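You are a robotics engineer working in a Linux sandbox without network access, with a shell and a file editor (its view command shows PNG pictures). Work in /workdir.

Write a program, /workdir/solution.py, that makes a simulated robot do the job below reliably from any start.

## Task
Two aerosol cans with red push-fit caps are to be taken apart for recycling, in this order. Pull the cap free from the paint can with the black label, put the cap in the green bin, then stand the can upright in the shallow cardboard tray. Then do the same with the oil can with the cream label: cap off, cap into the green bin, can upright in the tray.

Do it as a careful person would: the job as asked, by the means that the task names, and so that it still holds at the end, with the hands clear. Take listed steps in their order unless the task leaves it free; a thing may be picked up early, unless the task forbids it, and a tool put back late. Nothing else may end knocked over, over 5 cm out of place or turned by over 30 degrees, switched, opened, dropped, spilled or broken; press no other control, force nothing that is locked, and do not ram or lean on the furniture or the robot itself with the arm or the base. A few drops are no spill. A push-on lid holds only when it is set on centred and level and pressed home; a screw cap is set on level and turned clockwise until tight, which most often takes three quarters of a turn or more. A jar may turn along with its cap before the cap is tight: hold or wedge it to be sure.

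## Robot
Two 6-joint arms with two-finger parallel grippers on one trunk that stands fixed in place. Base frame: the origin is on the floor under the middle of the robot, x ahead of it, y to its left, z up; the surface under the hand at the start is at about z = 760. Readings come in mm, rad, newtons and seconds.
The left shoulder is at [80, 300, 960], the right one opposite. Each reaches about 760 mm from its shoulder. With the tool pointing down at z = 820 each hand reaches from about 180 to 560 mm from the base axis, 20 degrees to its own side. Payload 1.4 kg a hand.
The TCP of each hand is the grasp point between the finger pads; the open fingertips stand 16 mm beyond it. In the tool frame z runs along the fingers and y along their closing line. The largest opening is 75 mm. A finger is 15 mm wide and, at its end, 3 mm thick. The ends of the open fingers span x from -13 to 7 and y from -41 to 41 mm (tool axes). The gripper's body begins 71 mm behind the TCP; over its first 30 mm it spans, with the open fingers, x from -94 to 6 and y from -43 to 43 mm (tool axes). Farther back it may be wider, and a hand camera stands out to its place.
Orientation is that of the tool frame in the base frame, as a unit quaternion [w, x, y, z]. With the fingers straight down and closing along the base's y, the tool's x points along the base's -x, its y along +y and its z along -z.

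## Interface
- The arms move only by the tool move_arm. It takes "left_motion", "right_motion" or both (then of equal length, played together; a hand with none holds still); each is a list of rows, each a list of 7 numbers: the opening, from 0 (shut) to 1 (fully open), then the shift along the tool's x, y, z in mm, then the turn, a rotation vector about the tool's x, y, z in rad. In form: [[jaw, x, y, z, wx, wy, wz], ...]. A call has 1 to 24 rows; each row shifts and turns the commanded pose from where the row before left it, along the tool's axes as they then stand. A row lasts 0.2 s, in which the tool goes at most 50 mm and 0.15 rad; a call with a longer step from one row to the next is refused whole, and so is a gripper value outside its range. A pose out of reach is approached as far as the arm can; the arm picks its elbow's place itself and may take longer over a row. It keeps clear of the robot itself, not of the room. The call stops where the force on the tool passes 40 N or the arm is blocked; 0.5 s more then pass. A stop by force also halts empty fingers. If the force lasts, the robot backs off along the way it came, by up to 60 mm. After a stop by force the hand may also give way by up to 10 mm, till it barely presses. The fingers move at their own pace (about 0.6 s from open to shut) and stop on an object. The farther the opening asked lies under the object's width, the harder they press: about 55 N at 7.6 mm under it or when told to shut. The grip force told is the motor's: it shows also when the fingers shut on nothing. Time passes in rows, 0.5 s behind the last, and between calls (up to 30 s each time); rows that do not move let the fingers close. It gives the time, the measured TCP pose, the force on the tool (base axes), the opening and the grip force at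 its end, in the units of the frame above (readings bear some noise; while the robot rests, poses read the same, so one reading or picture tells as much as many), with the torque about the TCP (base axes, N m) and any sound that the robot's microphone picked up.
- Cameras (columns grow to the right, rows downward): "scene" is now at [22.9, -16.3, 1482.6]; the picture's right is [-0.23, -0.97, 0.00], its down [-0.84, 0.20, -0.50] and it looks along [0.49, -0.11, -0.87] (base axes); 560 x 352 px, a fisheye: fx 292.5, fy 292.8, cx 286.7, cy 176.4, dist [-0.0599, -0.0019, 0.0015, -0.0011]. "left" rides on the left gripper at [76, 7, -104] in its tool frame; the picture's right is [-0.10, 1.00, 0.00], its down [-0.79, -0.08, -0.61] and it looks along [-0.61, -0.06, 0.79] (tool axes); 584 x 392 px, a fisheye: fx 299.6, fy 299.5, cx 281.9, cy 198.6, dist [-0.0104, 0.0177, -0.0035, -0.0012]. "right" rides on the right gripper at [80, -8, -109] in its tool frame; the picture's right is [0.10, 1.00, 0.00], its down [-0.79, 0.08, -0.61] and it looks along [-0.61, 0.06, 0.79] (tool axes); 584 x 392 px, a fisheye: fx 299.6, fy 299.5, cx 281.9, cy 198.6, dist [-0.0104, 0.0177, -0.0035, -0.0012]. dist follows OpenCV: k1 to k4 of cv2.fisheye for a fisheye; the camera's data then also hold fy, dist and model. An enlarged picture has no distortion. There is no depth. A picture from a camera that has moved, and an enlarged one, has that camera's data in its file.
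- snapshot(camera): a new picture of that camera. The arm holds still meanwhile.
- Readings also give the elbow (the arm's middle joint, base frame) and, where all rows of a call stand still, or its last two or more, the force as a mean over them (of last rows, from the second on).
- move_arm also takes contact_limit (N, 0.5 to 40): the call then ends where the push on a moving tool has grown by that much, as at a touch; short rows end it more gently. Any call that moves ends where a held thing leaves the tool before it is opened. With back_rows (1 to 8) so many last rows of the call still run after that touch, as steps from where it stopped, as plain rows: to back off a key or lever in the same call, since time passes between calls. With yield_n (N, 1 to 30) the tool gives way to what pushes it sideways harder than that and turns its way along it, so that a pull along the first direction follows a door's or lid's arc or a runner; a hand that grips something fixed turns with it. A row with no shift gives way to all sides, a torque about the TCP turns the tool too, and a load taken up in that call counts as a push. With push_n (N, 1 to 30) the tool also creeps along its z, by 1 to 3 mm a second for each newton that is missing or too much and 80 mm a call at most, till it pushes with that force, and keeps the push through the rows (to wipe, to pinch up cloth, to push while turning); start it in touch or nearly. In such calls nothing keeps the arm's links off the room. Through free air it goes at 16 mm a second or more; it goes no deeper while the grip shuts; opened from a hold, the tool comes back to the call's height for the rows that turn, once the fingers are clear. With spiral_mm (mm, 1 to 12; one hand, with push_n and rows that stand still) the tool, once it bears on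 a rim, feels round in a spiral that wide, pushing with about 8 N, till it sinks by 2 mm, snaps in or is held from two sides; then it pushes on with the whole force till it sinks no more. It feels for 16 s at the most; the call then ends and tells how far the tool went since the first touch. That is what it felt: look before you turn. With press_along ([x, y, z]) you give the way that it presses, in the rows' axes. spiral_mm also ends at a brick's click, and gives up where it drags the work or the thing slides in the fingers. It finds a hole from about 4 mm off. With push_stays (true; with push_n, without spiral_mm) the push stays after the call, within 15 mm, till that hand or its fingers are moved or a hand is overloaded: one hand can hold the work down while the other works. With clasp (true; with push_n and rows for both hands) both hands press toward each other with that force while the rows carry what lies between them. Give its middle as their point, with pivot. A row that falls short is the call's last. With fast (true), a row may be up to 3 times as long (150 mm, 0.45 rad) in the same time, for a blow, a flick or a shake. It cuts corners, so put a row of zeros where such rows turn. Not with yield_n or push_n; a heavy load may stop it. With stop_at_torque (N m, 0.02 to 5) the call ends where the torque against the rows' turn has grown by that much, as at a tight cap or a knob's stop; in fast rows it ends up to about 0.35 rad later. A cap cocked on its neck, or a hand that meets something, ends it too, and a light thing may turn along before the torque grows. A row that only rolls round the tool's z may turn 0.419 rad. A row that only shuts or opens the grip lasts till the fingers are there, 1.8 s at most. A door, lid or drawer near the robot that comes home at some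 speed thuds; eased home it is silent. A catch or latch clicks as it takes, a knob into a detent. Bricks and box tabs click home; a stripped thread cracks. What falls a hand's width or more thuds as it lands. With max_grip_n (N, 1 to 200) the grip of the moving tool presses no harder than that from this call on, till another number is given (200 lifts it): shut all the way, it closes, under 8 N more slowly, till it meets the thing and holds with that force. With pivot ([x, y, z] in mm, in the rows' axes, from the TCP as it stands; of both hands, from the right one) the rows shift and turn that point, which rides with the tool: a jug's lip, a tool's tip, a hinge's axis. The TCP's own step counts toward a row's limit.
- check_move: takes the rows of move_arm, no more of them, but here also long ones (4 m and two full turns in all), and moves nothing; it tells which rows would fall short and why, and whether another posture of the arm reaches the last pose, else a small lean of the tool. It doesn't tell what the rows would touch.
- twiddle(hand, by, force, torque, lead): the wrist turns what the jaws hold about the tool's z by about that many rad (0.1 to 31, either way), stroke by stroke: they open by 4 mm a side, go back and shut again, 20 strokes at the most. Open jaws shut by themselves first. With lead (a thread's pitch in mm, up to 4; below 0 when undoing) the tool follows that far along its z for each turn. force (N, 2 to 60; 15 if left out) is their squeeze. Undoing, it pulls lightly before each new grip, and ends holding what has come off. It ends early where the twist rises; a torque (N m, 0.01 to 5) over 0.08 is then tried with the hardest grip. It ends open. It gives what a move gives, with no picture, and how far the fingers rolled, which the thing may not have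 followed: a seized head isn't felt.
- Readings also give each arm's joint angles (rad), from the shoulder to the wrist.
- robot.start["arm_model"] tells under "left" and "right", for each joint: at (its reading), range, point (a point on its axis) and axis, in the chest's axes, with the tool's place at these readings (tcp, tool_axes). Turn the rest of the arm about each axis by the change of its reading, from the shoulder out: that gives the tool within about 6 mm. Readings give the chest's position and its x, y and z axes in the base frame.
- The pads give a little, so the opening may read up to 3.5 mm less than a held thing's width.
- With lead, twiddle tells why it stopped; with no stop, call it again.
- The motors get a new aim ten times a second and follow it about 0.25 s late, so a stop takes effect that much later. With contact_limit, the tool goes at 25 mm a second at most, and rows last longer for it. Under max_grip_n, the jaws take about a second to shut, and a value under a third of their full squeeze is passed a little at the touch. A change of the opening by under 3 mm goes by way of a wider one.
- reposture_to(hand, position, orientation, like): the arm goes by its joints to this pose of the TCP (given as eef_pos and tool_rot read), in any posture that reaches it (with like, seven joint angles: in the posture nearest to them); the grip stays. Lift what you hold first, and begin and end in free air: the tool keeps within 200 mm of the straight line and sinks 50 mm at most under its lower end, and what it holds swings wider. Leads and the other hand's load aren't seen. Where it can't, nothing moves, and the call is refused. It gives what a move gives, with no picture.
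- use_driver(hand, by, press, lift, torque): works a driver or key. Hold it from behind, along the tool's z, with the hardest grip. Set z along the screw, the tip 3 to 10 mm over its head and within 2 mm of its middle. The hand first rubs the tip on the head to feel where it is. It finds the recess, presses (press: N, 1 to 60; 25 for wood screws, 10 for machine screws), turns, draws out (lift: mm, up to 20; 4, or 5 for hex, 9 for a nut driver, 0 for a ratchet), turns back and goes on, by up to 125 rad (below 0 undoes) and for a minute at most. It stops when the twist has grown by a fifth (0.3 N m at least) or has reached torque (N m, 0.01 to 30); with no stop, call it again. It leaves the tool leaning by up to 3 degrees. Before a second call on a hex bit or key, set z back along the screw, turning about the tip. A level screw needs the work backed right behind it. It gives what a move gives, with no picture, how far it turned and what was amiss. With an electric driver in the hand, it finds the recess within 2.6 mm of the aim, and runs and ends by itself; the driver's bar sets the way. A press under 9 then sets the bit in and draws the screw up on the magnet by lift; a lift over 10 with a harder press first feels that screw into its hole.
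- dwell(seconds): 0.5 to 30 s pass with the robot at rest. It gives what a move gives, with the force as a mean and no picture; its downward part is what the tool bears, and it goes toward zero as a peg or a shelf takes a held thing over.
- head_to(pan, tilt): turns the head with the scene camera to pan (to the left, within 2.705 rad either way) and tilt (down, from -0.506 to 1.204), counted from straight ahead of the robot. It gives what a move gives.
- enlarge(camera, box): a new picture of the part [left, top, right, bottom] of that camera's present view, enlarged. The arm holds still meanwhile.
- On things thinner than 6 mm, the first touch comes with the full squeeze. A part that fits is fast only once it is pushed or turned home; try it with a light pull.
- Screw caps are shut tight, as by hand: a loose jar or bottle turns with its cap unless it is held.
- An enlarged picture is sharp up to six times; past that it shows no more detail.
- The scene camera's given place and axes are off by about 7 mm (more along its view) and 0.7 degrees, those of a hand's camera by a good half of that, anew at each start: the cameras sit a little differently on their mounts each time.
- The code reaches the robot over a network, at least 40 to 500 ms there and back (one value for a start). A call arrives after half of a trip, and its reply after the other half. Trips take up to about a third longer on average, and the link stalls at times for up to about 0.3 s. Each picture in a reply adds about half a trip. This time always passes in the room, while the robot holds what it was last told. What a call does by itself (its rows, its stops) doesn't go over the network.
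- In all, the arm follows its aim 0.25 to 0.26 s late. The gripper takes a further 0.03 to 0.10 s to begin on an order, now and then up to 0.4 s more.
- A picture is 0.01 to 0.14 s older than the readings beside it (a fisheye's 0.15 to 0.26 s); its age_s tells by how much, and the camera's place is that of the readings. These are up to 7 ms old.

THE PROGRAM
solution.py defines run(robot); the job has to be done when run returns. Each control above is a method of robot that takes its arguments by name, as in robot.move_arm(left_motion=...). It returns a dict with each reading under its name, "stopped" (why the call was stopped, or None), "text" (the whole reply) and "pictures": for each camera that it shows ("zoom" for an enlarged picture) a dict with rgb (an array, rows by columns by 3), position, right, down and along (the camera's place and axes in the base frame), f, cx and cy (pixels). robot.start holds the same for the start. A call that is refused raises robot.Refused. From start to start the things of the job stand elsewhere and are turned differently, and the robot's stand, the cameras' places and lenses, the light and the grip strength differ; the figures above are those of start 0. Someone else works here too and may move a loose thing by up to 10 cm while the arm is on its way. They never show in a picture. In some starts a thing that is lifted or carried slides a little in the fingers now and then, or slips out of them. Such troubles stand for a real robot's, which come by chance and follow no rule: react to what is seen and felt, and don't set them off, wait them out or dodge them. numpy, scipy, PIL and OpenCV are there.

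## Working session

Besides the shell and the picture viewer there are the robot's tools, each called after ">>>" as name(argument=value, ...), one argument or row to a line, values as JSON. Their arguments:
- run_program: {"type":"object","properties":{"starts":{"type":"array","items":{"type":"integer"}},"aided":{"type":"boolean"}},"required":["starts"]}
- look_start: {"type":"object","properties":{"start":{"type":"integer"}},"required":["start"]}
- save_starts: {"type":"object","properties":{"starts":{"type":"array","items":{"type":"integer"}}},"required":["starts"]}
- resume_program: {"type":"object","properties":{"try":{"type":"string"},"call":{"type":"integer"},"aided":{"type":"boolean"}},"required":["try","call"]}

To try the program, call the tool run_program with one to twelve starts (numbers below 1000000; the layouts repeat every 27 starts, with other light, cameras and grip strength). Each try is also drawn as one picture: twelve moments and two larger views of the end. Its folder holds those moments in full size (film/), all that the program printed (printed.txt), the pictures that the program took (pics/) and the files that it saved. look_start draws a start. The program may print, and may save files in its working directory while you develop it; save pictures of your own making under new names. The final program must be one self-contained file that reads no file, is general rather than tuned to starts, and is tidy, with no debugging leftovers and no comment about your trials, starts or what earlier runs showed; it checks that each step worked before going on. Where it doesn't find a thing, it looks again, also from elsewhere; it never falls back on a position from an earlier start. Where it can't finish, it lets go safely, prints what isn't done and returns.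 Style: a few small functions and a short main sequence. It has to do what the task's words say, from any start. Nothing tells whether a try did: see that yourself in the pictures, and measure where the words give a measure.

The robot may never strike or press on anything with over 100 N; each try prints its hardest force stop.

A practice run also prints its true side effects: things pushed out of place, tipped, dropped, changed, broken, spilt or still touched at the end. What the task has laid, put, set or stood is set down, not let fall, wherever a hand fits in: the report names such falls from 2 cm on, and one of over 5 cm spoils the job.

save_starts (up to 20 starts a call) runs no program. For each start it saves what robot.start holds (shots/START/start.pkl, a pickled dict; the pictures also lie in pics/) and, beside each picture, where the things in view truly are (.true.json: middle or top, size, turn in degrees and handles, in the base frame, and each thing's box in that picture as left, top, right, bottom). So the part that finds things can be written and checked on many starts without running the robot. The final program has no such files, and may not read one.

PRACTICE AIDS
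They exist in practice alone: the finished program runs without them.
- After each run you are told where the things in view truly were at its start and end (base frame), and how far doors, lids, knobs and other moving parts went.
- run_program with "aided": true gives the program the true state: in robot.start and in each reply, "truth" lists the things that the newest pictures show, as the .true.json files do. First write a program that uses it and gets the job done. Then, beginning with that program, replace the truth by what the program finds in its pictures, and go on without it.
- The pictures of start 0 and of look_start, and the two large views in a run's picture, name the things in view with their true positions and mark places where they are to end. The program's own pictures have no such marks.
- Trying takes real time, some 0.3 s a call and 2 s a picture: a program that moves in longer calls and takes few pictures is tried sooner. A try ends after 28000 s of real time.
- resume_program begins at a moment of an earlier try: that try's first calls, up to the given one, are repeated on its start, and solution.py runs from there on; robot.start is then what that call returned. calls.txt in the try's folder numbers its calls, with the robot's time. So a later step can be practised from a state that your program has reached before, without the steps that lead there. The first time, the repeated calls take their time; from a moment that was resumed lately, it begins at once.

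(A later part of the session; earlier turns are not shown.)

View /workdir/pics/mont0.png

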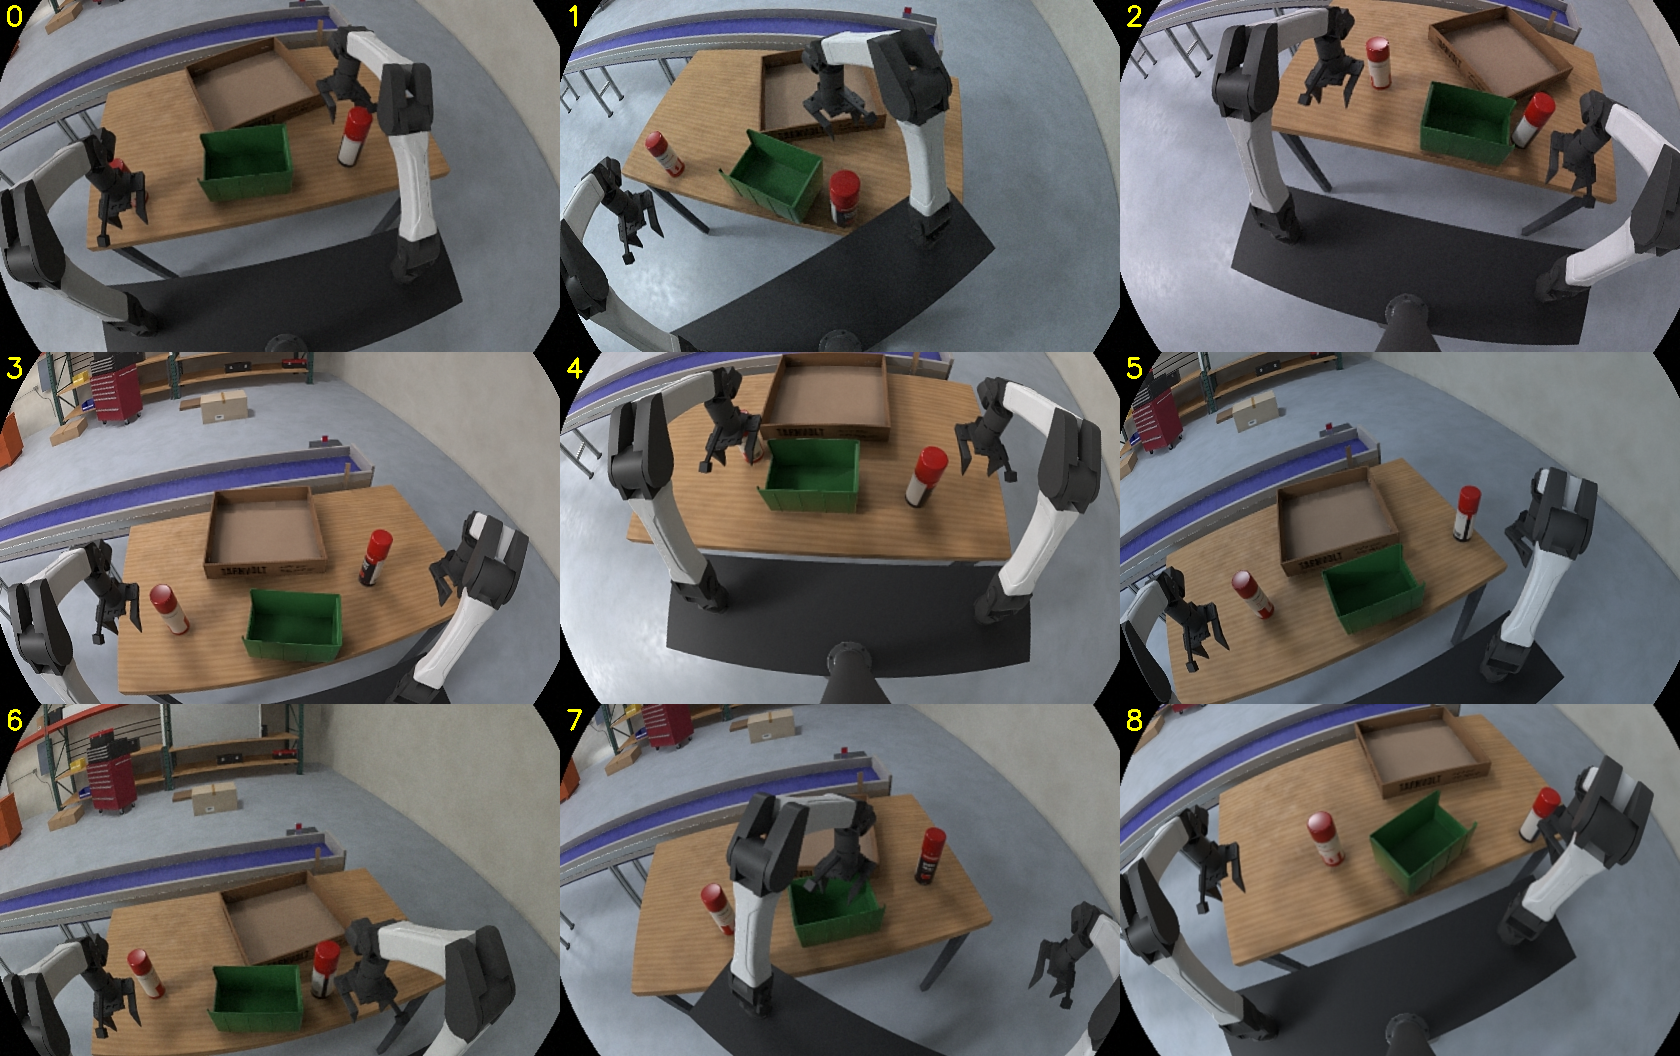

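View /workdir/pics/mont1.png

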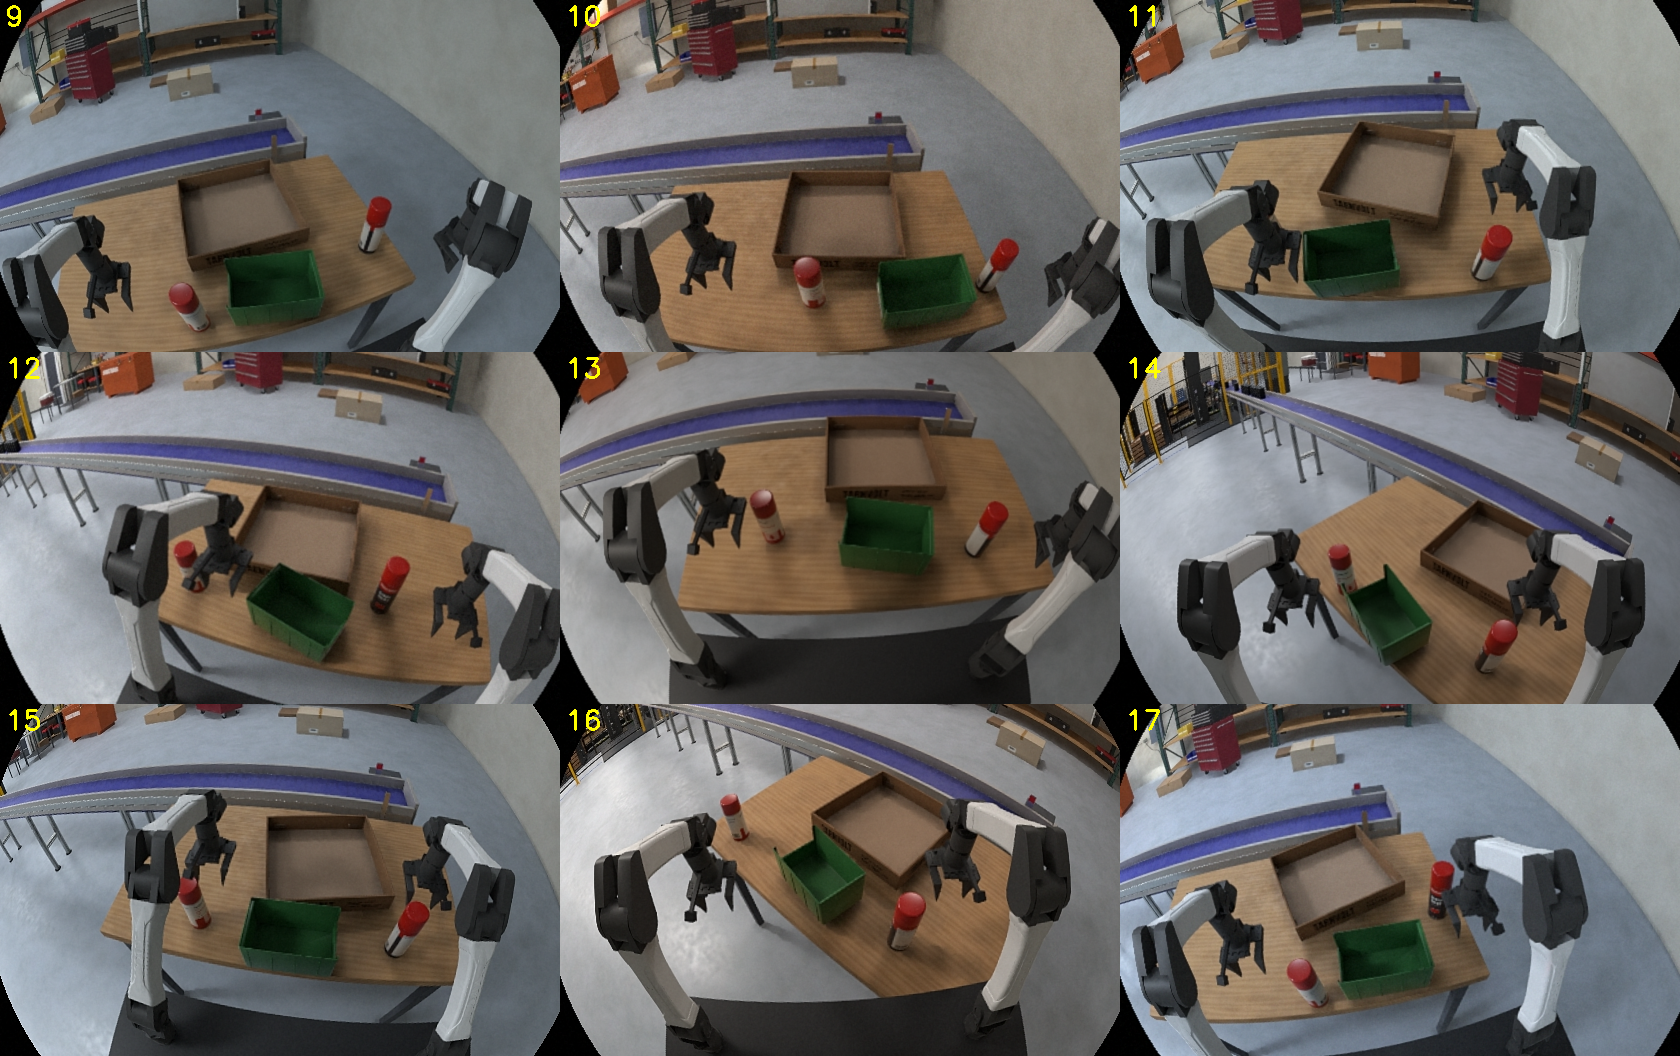

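View /workdir/pics/mont2.png

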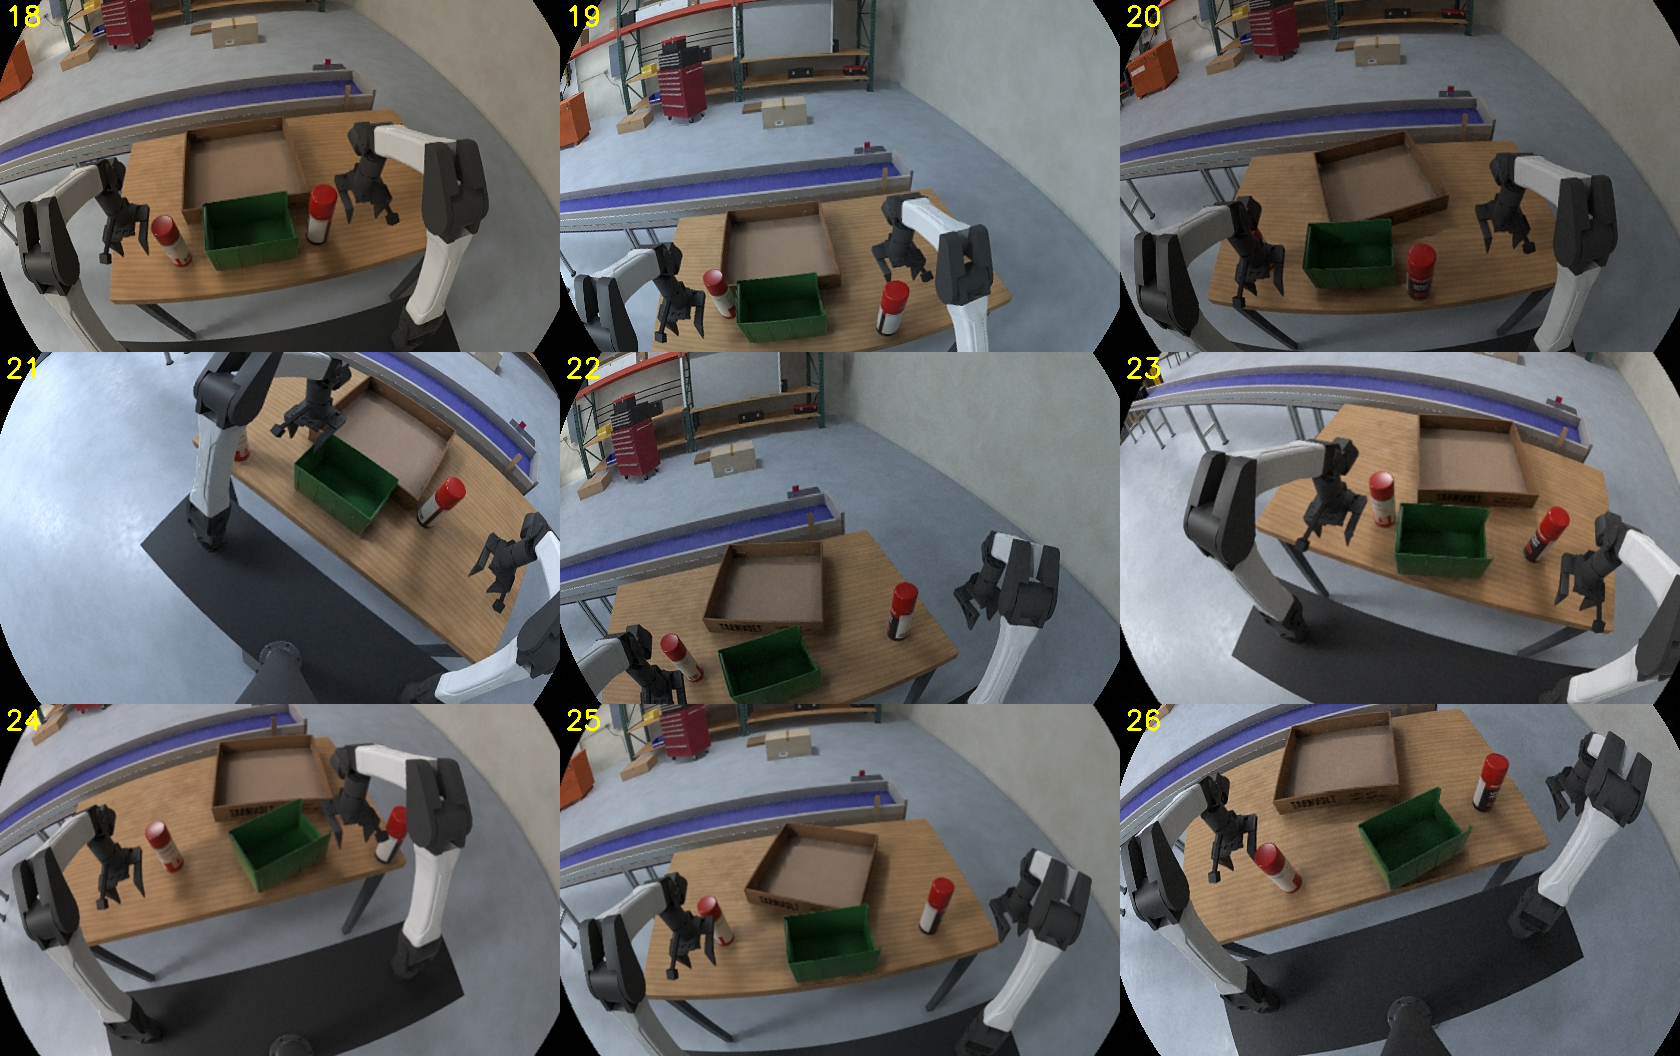

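```bash
cd /workdir; cat > solution.py <<'E'
import numpy as np, time, pickle
from scipy.spatial.transform import Rotation as Rot
def show(tag,r):
    print(tag, r['clock'], r['stopped'], list(r.get('pictures',{}).keys()))
    for h in ('left','right'):
        print('   ',h,r[h+'_eef_pos'],r[h+'_tool_rot'],r[h+'_force'],r[h+'_joint angles'],r[h+'_opening'])
def run(robot):
    print([a for a in dir(robot) if not a.startswith('_')])
    show('start',robot.start)
    print(robot.start.get('truth'))
    t=time.time()
    r=robot.move_arm(left_motion=[[1,0,0,-30,0,0,0]]*4,right_motion=[[1,0,0,-30,0,0,0]]*4); show('up',r)
    print(r['text']); print(time.time()-t)
    for i in range(3):
        r=robot.move_arm(right_motion=[[1,0,0,0,0,0,0]]); show('zero',r)
    for i in range(4):
        r=robot.move_arm(right_motion=[[1,0,2,0,0,0,0]]); show('y2',r)
    r=robot.check_move(right_motion=[[1,0,0,0,0,1.5,0],[1,0,0,500,0,0,0]]); print(r)
    t=time.time()
    r=robot.head_to(pan=-0.6,tilt=0.8); show('head',r); print(time.time()-t)
    r=robot.enlarge(camera='scene',box=[180,76,380,276]); print({k:v for k,v in r['pictures']['zoom'].items() if k!='rgb'}, r['pictures']['zoom']['rgb'].shape, r['text'])
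    r=robot.move_arm(right_motion=[[1,0,0,0,0,0,0.3]]*5); show('roll',r)
    r=robot.enlarge(camera='scene',box=[180,76,380,276])
    r=robot.move_arm(right_motion=[[1,0,0,0,0,0,-0.3]]*5); show('roll',r)
    r=robot.move_arm(right_motion=[[1,0,0,0,0,-0.15,0]]*7); show('pitch',r)
    r=robot.enlarge(camera='scene',box=[180,76,380,276])
    r=robot.move_arm(right_motion=[[0,0,0,0,0,0,0]]*1); show('shut',r)
    r=robot.snapshot(camera='right'); print(r.keys(), r['text'])
    r=robot.dwell(seconds=1); print(r['text'])
E
```

```text
(no output)
```

>>> run_program(
  starts=[18],
  aided=true,
)

```text
start 18: the program ran to its end; ended at 18 s after 19 calls; force stops 0; side effects: none; picture: runs/004_start18/film.png
truly, at the start (base frame, mm): spray can middle [437.0, -199.0, 849.0], turned -3.0 degrees; lid middle [437.0, -199.0, 933.0], turned -3.0 degrees; bin green top [450.0, -11.0, 764.0], turned 0.0 degrees; small cardboard tray middle [740.0, -11.0, 796.0], turned -90.0 degrees; penetrating oil can middle [435.0, 201.0, 841.0], turned -151.0 degrees; lid middle [435.0, 201.0, 913.0], turned -151.0 degrees; parts bin middle [450.0, -11.0, 822.0], turned 0.0 degrees
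truly, at the end (base frame, mm): spray can middle [437.0, -199.0, 849.0], turned -3.0 degrees; lid middle [437.0, -199.0, 933.0], turned -3.0 degrees; bin green top [450.0, -11.0, 764.0], turned 0.0 degrees; small cardboard tray middle [740.0, -11.0, 796.0], turned -90.0 degrees; penetrating oil can middle [435.0, 201.0, 841.0], turned -151.0 degrees; lid middle [435.0, 201.0, 913.0], turned -151.0 degrees; parts bin middle [450.0, -11.0, 822.0], turned 0.0 degrees
-1.6] [0.002, 0.438, 0.0, 1.182, 1.515, 1.578, -0.005] 75.0
    right [396.1, -295.0, 1003.7] [0.0, -0.001, 1.0, -0.001] [-2.9, 0.5, -1.7] [0.014, 0.438, 0.0, 1.194, 1.51, 1.573, 0.012] 75.0
1.4345364570617676
{'position': array([  25.3,  -48.7, 1502. ]), 'right': array([-0.5638, -0.8259,  0.    ]), 'down': array([-0.5927,  0.4046, -0.6964]), 'along': array([ 0.5752, -0.3926, -0.7176]), 'f': 736.3, 'cx': 300.4, 'cy': 281.0, 'age_s': 0.194} (560, 560, 3) 2.52 times; it has an f, cx and cy of its own
roll 10.9 None []
    left [397.6, 301.0, 1006.6] [0.004, 0.003, 1.0, 0.003] [-2.1, -0.4, -1.0] [0.002, 0.438, 0.0, 1.182, 1.515, 1.578, -0.005] 75.0
    right [397.5, -292.5, 1003.8] [0.0, 0.68, 0.733, -0.001] [-1.8, 0.2, -0.8] [-0.105, 0.279, 0.0, 1.41, 1.454, 1.573, 1.391] 75.0
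roll 12.7 None []
    left [397.6, 301.3, 1006.7] [0.003, 0.003, 1.0, 0.004] [-1.6, 0.3, -1.5] [0.0, 0.438, 0.0, 1.18, 1.515, 1.578, -0.005] 75.0
    right [395.6, -294.2, 1006.1] [0.003, 0.002, 1.0, 0.0] [-6.5, 0.5, -3.3] [0.016, 0.431, 0.0, 1.194, 1.511, 1.571, 0.017] 75.0
pitch 14.8 None []
    left [397.6, 301.0, 1006.7] [0.004, 0.003, 1.0, 0.003] [-1.9, 0.4, -1.6] [0.002, 0.438, 0.0, 1.18, 1.515, 1.578, -0.005] 75.0
    right [397.3, -294.2, 1006.8] [0.501, 0.003, 0.866, 0.0] [0.1, -0.4, 1.6] [0.028, -0.468, 0.0, 2.402, 0.161, 1.599, 0.019] 75.0
shut 16.2 None []
    left [397.6, 301.0, 1006.7] [0.004, 0.003, 1.0, 0.003] [-1.9, 0.3, -1.5] [0.002, 0.438, 0.0, 1.18, 1.515, 1.578, -0.005] 75.0
    right [397.2, -293.6, 1006.0] [0.501, 0.002, 0.865, 0.0] [0.8, 0.4, 0.2] [0.031, -0.469, 0.0, 2.407, 0.154, 1.6, 0.019] 0.0
dict_keys(['stopped', 'text', 'taken', 'truth', 'pictures']) taken
clock: 18.1
left_eef_pos: [397.6, 301.0, 1006.7]
left_tool_rot: [0.004, 0.003, 1.0, 0.003]
left_force: [-1.7, -0.8, -1.2]
left_mean force: [-1.89, -0.01, -0.77]
left_wrist_torque: [-0.01, -0.08, 0.01]
left_opening: 75.0
left_grip_force: 0.1
left_joint angles: [0.002, 0.438, 0.0, 1.18, 1.515, 1.578, -0.005]
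left_elbow: [192.1, 300.1, 1198.9]
right_eef_pos: [397.2, -293.6, 1006.0]
right_tool_rot: [0.501, 0.002, 0.865, 0.0]
right_force: [-0.1, -0.2, 0.7]
right_mean force: [0.05, -0.14, 0.06]
right_wrist_torque: [-0.02, 0.02, -0.01]
right_opening: 0.0
right_grip_force: 34.6
right_joint angles: [0.031, -0.469, 0.0, 2.407, 0.154, 1.602, 0.019]
right_elbow: [-39.0, -303.0, 1195.0]
chest position: [0.0, -0.2, 960.2]
chest axes: [[1.0, 0.0, 0.0], [0.0, 1.0, 0.0], [0.0, 0.0, 1.0]]
head pan, tilt: [-0.599, 0.801]
```

```bash
cd /workdir/runs/004_start18; cat printed.txt; cat calls.txt; ls . pics film
```

```text
['Refused', 'start']
start 0.0 None ['scene', 'right', 'left']
    left [397.6, 301.4, 886.3] [0.002, 0.003, 1.0, 0.003] [0.3, 0.0, -0.1] [0.0, 0.464, 0.0, 1.625, 1.049, 1.578, -0.005] 75.0
    right [397.2, -301.9, 885.7] [0.002, 0.0, 1.0, -0.001] [-0.3, -0.4, 0.6] [-0.003, 0.463, 0.0, 1.63, 1.045, 1.573, -0.003] 75.0
[{'name': 'spray can', 'centre': [437.0, -199.0, 849.0], 'size': [66.0, 66.0, 179.0], 'yaw': -3.0, 'tilt': 0, 'foot_top_z': [760.0, 939.0]}, {'name': 'lid', 'centre': [437.0, -199.0, 933.0], 'size': [66.0, 66.0, 51.0], 'yaw': -3.0, 'tilt': 0, 'foot_top_z': [907.0, 959.0]}, {'name': 'bin green', 'top': [450.0, -11.0, 764.0], 'size': [136.0, 221.0], 'yaw': 0.0}, {'name': 'small cardboard tray', 'centre': [740.0, -11.0, 796.0], 'size': [385.0, 385.0, 72.0], 'yaw': -90.0, 'tilt': 0, 'foot_top_z': [760.0, 832.0]}, {'name': 'penetrating oil can', 'centre': [435.0, 201.0, 841.0], 'size': [66.0, 66.0, 162.0], 'yaw': -151.0, 'tilt': 0, 'foot_top_z': [760.0, 921.0]}, {'name': 'lid', 'centre': [435.0, 201.0, 913.0], 'size': [66.0, 66.0, 46.0], 'yaw': -151.0, 'tilt': 0, 'foot_top_z': [890.0, 936.0]}, {'name': 'parts bin', 'centre': [450.0, -11.0, 822.0], 'size': [150.0,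 235.0, 125.0], 'yaw': 0.0, 'tilt': 0, 'foot_top_z': [760.0, 885.0], 'handles': [[450.0, -125.0, 825.0]]}]
up 1.4 None []
    left [397.3, 301.1, 1006.6] [0.003, 0.003, 1.0, 0.004] [-2.0, 0.0, -2.1] [0.0, 0.438, 0.0, 1.182, 1.515, 1.578, -0.005] 75.0
    right [395.3, -302.4, 1003.1] [-0.002, 0.001, 1.0, -0.001] [-1.5, 0.8, -3.1] [-0.005, 0.436, 0.0, 1.199, 1.508, 1.573, -0.003] 75.0
clock: 1.4
left_eef_pos: [397.3, 301.1, 1006.6]
left_tool_rot: [0.003, 0.003, 1.0, 0.004]
left_force: [-2.0, 0.0, -2.1]
left_wrist_torque: [-0.02, -0.07, 0.02]
left_opening: 75.0
left_grip_force: 0.0
left_joint angles: [0.0, 0.438, 0.0, 1.182, 1.515, 1.578, -0.005]
left_elbow: [192.1, 300.1, 1198.9]
right_eef_pos: [395.3, -302.4, 1003.1]
right_tool_rot: [-0.002, 0.001, 1.0, -0.001]
right_force: [-1.5, 0.8, -3.1]
right_wrist_torque: [0.06, -0.08, -0.03]
right_opening: 75.0
right_grip_force: 0.0
right_joint angles: [-0.005, 0.436, 0.0, 1.199, 1.508, 1.573, -0.003]
right_elbow: [192.1, -301.1, 1199.2]
left joints allow a turn about the tool's z of: [2.094, -2.094]
right joints allow a turn about the tool's z of: [2.094, -2.094]
chest position: [0.0, -0.2, 960.2]
chest axes: [[1.0, 0.0, 0.0], [0.0, 1.0, 0.0], [0.0, 0.0, 1.0]]
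head pan, tilt: [-0.209, 0.831]
2.1673829555511475
zero 2.2 None []
    left [397.4, 301.1, 1006.5] [0.004, 0.003, 1.0, 0.003] [-2.4, -0.3, -1.6] [0.0, 0.438, 0.0, 1.182, 1.515, 1.578, -0.005] 75.0
    right [395.4, -302.3, 1003.1] [-0.002, 0.001, 1.0, -0.001] [-1.6, -0.2, -2.2] [-0.005, 0.438, 0.0, 1.199, 1.508, 1.573, -0.003] 75.0
zero 3.1 None []
    left [397.4, 301.0, 1006.6] [0.004, 0.003, 1.0, 0.003] [-2.1, -0.1, -2.0] [0.0, 0.438, 0.0, 1.182, 1.515, 1.578, -0.005] 75.0
    right [395.4, -302.3, 1003.1] [-0.001, 0.001, 1.0, -0.001] [-1.7, -0.2, -1.2] [-0.005, 0.436, 0.0, 1.199, 1.508, 1.573, -0.003] 75.0
zero 4.0 None []
    left [397.4, 301.0, 1006.6] [0.004, 0.003, 1.0, 0.003] [-2.3, 0.2, -1.5] [0.0, 0.438, 0.0, 1.182, 1.515, 1.578, -0.005] 75.0
    right [395.5, -302.3, 1003.2] [-0.001, 0.001, 1.0, -0.001] [-0.8, -1.0, -2.1] [-0.005, 0.436, 0.0, 1.199, 1.508, 1.573, -0.003] 75.0
y2 4.8 None []
    left [397.5, 301.0, 1006.6] [0.004, 0.003, 1.0, 0.003] [-1.9, 0.1, -2.1] [0.0, 0.438, 0.0, 1.182, 1.515, 1.578, -0.005] 75.0
    right [396.1, -300.6, 1003.5] [0.0, 0.0, 1.0, -0.001] [-3.1, 0.0, -1.7] [-0.002, 0.438, 0.0, 1.196, 1.51, 1.573, 0.0] 75.0
y2 5.7 None []
    left [397.5, 301.0, 1006.6] [0.004, 0.003, 1.0, 0.003] [-2.7, -0.3, -0.8] [0.0, 0.438, 0.0, 1.182, 1.515, 1.578, -0.005] 75.0
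    right [396.0, -299.0, 1003.4] [0.0, 0.0, 1.0, -0.001] [-2.6, -0.4, -2.1] [0.003, 0.438, 0.0, 1.196, 1.51, 1.573, 0.002] 75.0
y2 6.5 None []
    left [397.5, 301.0, 1006.6] [0.004, 0.003, 1.0, 0.003] [-2.2, -1.1, -2.3] [0.002, 0.438, 0.0, 1.182, 1.515, 1.578, -0.005] 75.0
    right [395.7, -296.9, 1003.4] [0.0, -0.001, 1.0, -0.001] [-3.5, -1.6, -2.0] [0.009, 0.438, 0.0, 1.196, 1.51, 1.573, 0.007] 75.0
y2 7.4 None []
    left [397.5, 301.0, 1006.6] [0.004, 0.003, 1.0, 0.003] [-3.3, -0.6, -0.7] [0.002, 0.438, 0.0, 1.182, 1.515, 1.578, -0.005] 75.0
    right [396.0, -295.0, 1003.6] [0.0, -0.001, 1.0, -0.001] [-2.6, -0.5, -2.1] [0.014, 0.438, 0.0, 1.194, 1.51, 1.573, 0.012] 75.0
{'stopped': None, 'text': 'right hand would fall short: row 1, 2 (row 1: joint 4 at its end (1 is at the shoulder); short by 1.0 mm and 1.484 rad; no clear posture reaches the last pose from here)', 'right hand would fall short': 'row 1, 2 (row 1: joint 4 at its end (1 is at the shoulder); short by 1.0 mm and 1.484 rad; no clear posture reaches the last pose from here)', 'truth': [{'name': 'spray can', 'centre': [437.0, -199.0, 849.0], 'size': [66.0, 66.0, 179.0], 'yaw': -3.0, 'tilt': 0, 'foot_top_z': [760.0, 939.0]}, {'name': 'lid', 'centre': [437.0, -199.0, 933.0], 'size': [66.0, 66.0, 51.0], 'yaw': -3.0, 'tilt': 0, 'foot_top_z': [907.0, 959.0]}, {'name': 'bin green', 'top': [450.0, -11.0, 764.0], 'size': [136.0, 221.0], 'yaw': 0.0}, {'name': 'small cardboard tray', 'centre': [740.0, -11.0, 796.0], 'size': [385.0, 385.0, 72.0], 'yaw': -90.0, 'tilt': 0, 'foot_top_z': [760.0, 832.0]}, {'name': 'penetrating oil can', 'centre': [435.0, 201.0, 841.0], 'size': [66.0, 66.0, 162.0], 'yaw': -151.0, 'tilt': 0, 'foot_top_z': [760.0, 921.0]}, {'name': 'lid', 'centre': [435.0, 201.0, 913.0], 'size': [66.0, 66.0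, 46.0], 'yaw': -151.0, 'tilt': 0, 'foot_top_z': [890.0, 936.0]}, {'name': 'parts bin', 'centre': [450.0, -11.0, 822.0], 'size': [150.0, 235.0, 125.0], 'yaw': 0.0, 'tilt': 0, 'foot_top_z': [760.0, 885.0], 'handles': [[450.0, -125.0, 825.0]]}], 'pictures': {}}
head 8.9 None []
    left [397.5, 301.0, 1006.6] [0.004, 0.003, 1.0, 0.003] [-1.8, -0.2, -1.6] [0.002, 0.438, 0.0, 1.182, 1.515, 1.578, -0.005] 75.0
    right [396.1, -295.0, 1003.7] [0.0, -0.001, 1.0, -0.001] [-2.9, 0.5, -1.7] [0.014, 0.438, 0.0, 1.194, 1.51, 1.573, 0.012] 75.0
1.4345364570617676
{'position': array([  25.3,  -48.7, 1502. ]), 'right': array([-0.5638, -0.8259,  0.    ]), 'down': array([-0.5927,  0.4046, -0.6964]), 'along': array([ 0.5752, -0.3926, -0.7176]), 'f': 736.3, 'cx': 300.4, 'cy': 281.0, 'age_s': 0.194} (560, 560, 3) 2.52 times; it has an f, cx and cy of its own
roll 10.9 None []
    left [397.6, 301.0, 1006.6] [0.004, 0.003, 1.0, 0.003] [-2.1, -0.4, -1.0] [0.002, 0.438, 0.0, 1.182, 1.515, 1.578, -0.005] 75.0
    right [397.5, -292.5, 1003.8] [0.0, 0.68, 0.733, -0.001] [-1.8, 0.2, -0.8] [-0.105, 0.279, 0.0, 1.41, 1.454, 1.573, 1.391] 75.0
roll 12.7 None []
    left [397.6, 301.3, 1006.7] [0.003, 0.003, 1.0, 0.004] [-1.6, 0.3, -1.5] [0.0, 0.438, 0.0, 1.18, 1.515, 1.578, -0.005] 75.0
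    right [395.6, -294.2, 1006.1] [0.003, 0.002, 1.0, 0.0] [-6.5, 0.5, -3.3] [0.016, 0.431, 0.0, 1.194, 1.511, 1.571, 0.017] 75.0
pitch 14.8 None []
    left [397.6, 301.0, 1006.7] [0.004, 0.003, 1.0, 0.003] [-1.9, 0.4, -1.6] [0.002, 0.438, 0.0, 1.18, 1.515, 1.578, -0.005] 75.0
    right [397.3, -294.2, 1006.8] [0.501, 0.003, 0.866, 0.0] [0.1, -0.4, 1.6] [0.028, -0.468, 0.0, 2.402, 0.161, 1.599, 0.019] 75.0
shut 16.2 None []
    left [397.6, 301.0, 1006.7] [0.004, 0.003, 1.0, 0.003] [-1.9, 0.3, -1.5] [0.002, 0.438, 0.0, 1.18, 1.515, 1.578, -0.005] 75.0
    right [397.2, -293.6, 1006.0] [0.501, 0.002, 0.865, 0.0] [0.8, 0.4, 0.2] [0.031, -0.469, 0.0, 2.407, 0.154, 1.6, 0.019] 0.0
dict_keys(['stopped', 'text', 'taken', 'truth', 'pictures']) taken
clock: 18.1
left_eef_pos: [397.6, 301.0, 1006.7]
left_tool_rot: [0.004, 0.003, 1.0, 0.003]
left_force: [-1.7, -0.8, -1.2]
left_mean force: [-1.89, -0.01, -0.77]
left_wrist_torque: [-0.01, -0.08, 0.01]
left_opening: 75.0
left_grip_force: 0.1
left_joint angles: [0.002, 0.438, 0.0, 1.18, 1.515, 1.578, -0.005]
left_elbow: [192.1, 300.1, 1198.9]
right_eef_pos: [397.2, -293.6, 1006.0]
right_tool_rot: [0.501, 0.002, 0.865, 0.0]
right_force: [-0.1, -0.2, 0.7]
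right_mean force: [0.05, -0.14, 0.06]
right_wrist_torque: [-0.02, 0.02, -0.01]
right_opening: 0.0
right_grip_force: 34.6
right_joint angles: [0.031, -0.469, 0.0, 2.407, 0.154, 1.602, 0.019]
right_elbow: [-39.0, -303.0, 1195.0]
chest position: [0.0, -0.2, 960.2]
chest axes: [[1.0, 0.0, 0.0], [0.0, 1.0, 0.0], [0.0, 0.0, 1.0]]
head pan, tilt: [-0.599, 0.801]
1 1.4 s move_arm
2 2.2 s move_arm
3 3.1 s move_arm
4 4.0 s move_arm
5 4.8 s move_arm
6 5.7 s move_arm
7 6.5 s move_arm
8 7.4 s move_arm
9 7.5 s check_move
10 8.9 s head_to
11 9.0 s enlarge
12 10.9 s move_arm
13 11.0 s enlarge
14 12.7 s move_arm
15 14.8 s move_arm
16 14.9 s enlarge
17 16.2 s move_arm
18 16.4 s snapshot
19 18.1 s dwell
.:
calls.txt
film
film.png
pics
printed.txt
solution.py

film:
00_0s.png
01_0s.png
02_6s.png
03_6s.png
04_6s.png
05_11s.png
06_11s.png
07_16s.png
08_16s.png
09_16s.png
10_18s.png
11_18s.png

pics:
000_left.json
000_left.png
000_right.json
000_right.png
000_scene.json
000_scene.png
012_zoom.json
012_zoom.png
015_zoom.json
015_zoom.png
018_zoom.json
018_zoom.png
021_right.json
021_right.png
```

View /workdir/runs/004_start18/film.png

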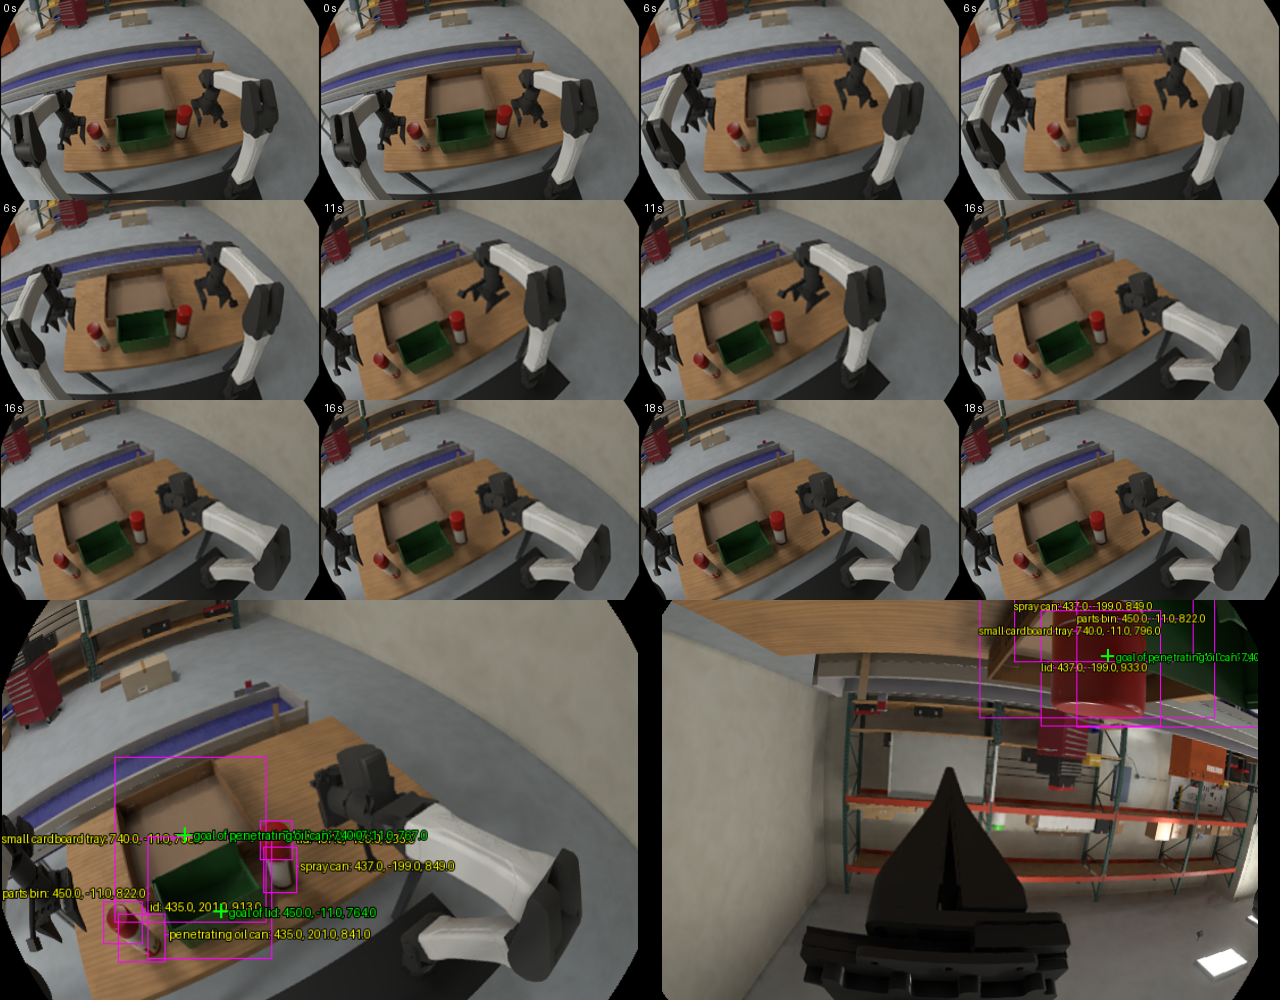

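```bash
cd /workdir/runs/004_start18/pics; python3 -c "
import cv2,numpy as np
cv2.imwrite('/workdir/pics/a.png',np.hstack([cv2.imread(f) for f in ['012_zoom.png','015_zoom.png','018_zoom.png']]))"
```

```text
(no output)
```

View /workdir/pics/a.png

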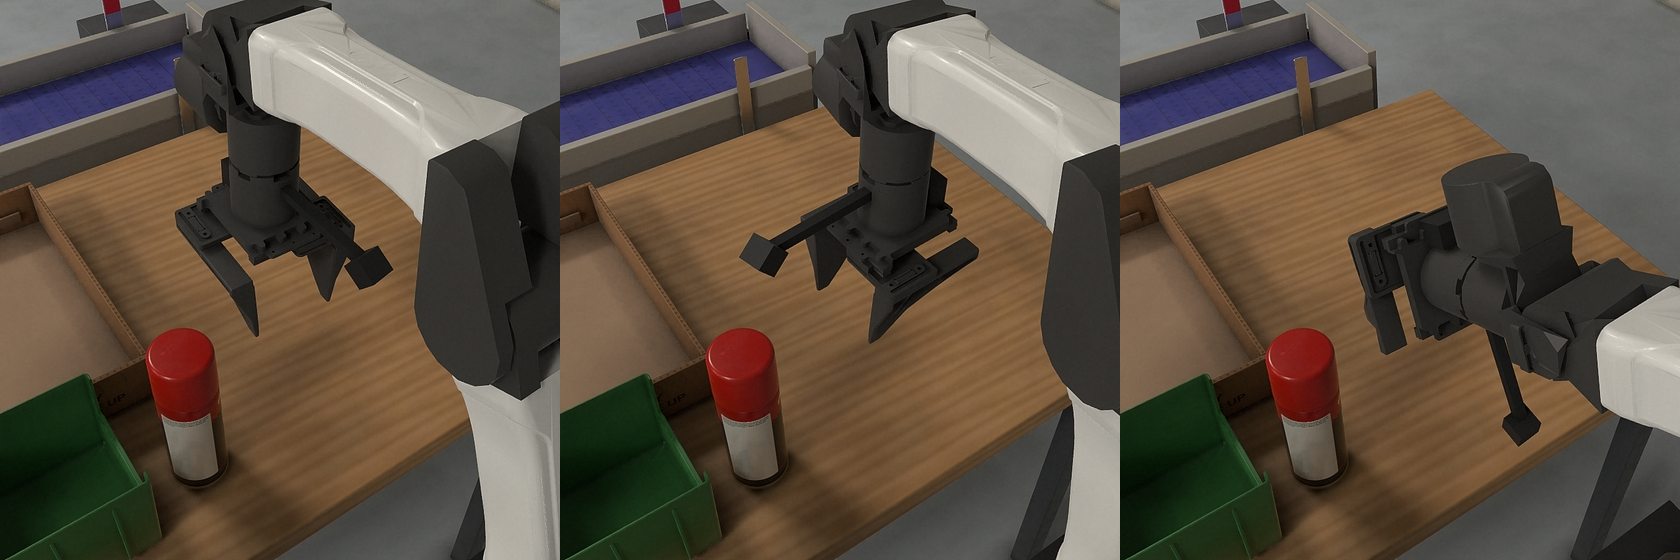

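```bash
mkdir -p /workdir/dev; cd /workdir/dev; cat > lib0.py <<'E'
import numpy as np, time, pickle, cv2
from scipy.spatial.transform import Rotation as Rot
np.set_printoptions(precision=2,suppress=True,linewidth=160)
def pose(p,R):
    T=np.eye(4); T[:3,:3]=R; T[:3,3]=p; return T
def aim(head,pitch):
    z=np.array([np.cos(head)*np.cos(pitch),np.sin(head)*np.cos(pitch),-np.sin(pitch)])
    y=np.array([-np.sin(head),np.cos(head),0]); return np.c_[np.cross(y,z),y,z]
def shift(x=0,y=0,z=0): return pose([x,y,z],np.eye(3))
class Rob:
    def __init__(s,robot):
        s.r=robot; s.last=robot.start; s.jaw={'left':1,'right':1}; s.log=[]
    def T(s,h):
        q=s.last[h+'_tool_rot']
        return pose(s.last[h+'_eef_pos'],Rot.from_quat(np.roll(q,-1)).as_matrix())
    def rows(s,h,goal,step=30,n=None):
        A=s.T(h); rv=Rot.from_matrix(A[:3,:3].T@goal[:3,:3]).as_rotvec()
        n=n or max(1,int(np.ceil(max(np.linalg.norm(goal[:3,3]-A[:3,3])/step,np.linalg.norm(rv)/0.12))))
        out=[];R=A[:3,:3]
        for i in range(n):
            out.append([s.jaw[h],*(R.T@(goal[:3,3]-A[:3,3])/n),*(rv/n)]); R=R@Rot.from_rotvec(rv/n).as_matrix()
        return [[float(v) for v in r] for r in out]
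    def go(s,h,goal,step=30,fix=0,**kw):
        rows=s.rows(h,goal,step)
        for i in range(0,len(rows),24):
            s.last=s.r.move_arm(**{h+'_motion':rows[i:i+24]},**kw)
            if s.last['stopped']: print('STOP',s.last['stopped']); return
        if fix: s.go(h,goal,step,fix-1)
    def grip(s,h,j,**kw):
        s.jaw[h]=j; s.last=s.r.move_arm(**{h+'_motion':[[j,0,0,0,0,0,0]]},**kw)
    def show(s,tag,hs=('left','right')):
        r=s.last
        for h in hs: print(tag,r['clock'],h,r[h+'_eef_pos'],r[h+'_tool_rot'],'F',r[h+'_force'],'q',r[h+'_joint angles'],r[h+'_opening'],r[h+'_grip_force'])
        extra=[l for l in r['text'].split('\n') if not l.startswith(('left','right','chest','head','clock'))]
        if extra: print('   ',extra)
    def snap(s,cam,tag='',box=None):
        r=s.r.enlarge(camera=cam,box=box) if box else s.r.snapshot(camera=cam)
        p=r['pictures']['zoom' if box else cam]
        s.log.append(dict(tag=tag,cam=cam,pic=p,truth=r.get('truth'),last={k:v for k,v in s.last.items() if k not in('pictures','text','truth')}))
        return p,r.get('truth')
    def save(s): pickle.dump(s.log,open('log.pkl','wb'))
def thing(truth,name,i=0): return [t for t in truth if t['name']==name][i]
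E
cat > e1.py <<'E'
def run(robot):
    b=Rob(robot); tr=robot.start['truth']
    b.last=robot.move_arm(left_motion=[[1,0,0,-30,0,0,0]]*4,right_motion=[[1,0,0,-30,0,0,0]]*4)
    for h,name,sy,top in(('right','spray can',-300,959),('left','penetrating oil can',300,936)):
        c=np.array(thing(tr,name)['centre']); c[2]=top-22
        head=np.arctan2(c[1]-sy,c[0]-60)
        for th in (80,60,45,25):
            G=pose(c,aim(head,np.radians(th)))
            for d in (110,70):
                P=G@shift(z=-d)
                if th==80 and d==110: continue
                b.go(h,P,fix=1); b.show(f'{th} {d}',[h]); b.snap(h,f'{th} {d}')
            b.go(h,G@shift(z=-80))
        b.grip(h,0); b.snap(h,'shut'); b.grip(h,1)
    b.save()
E
cat lib0.py e1.py > ../solution.py
```

```text
(no output)
```

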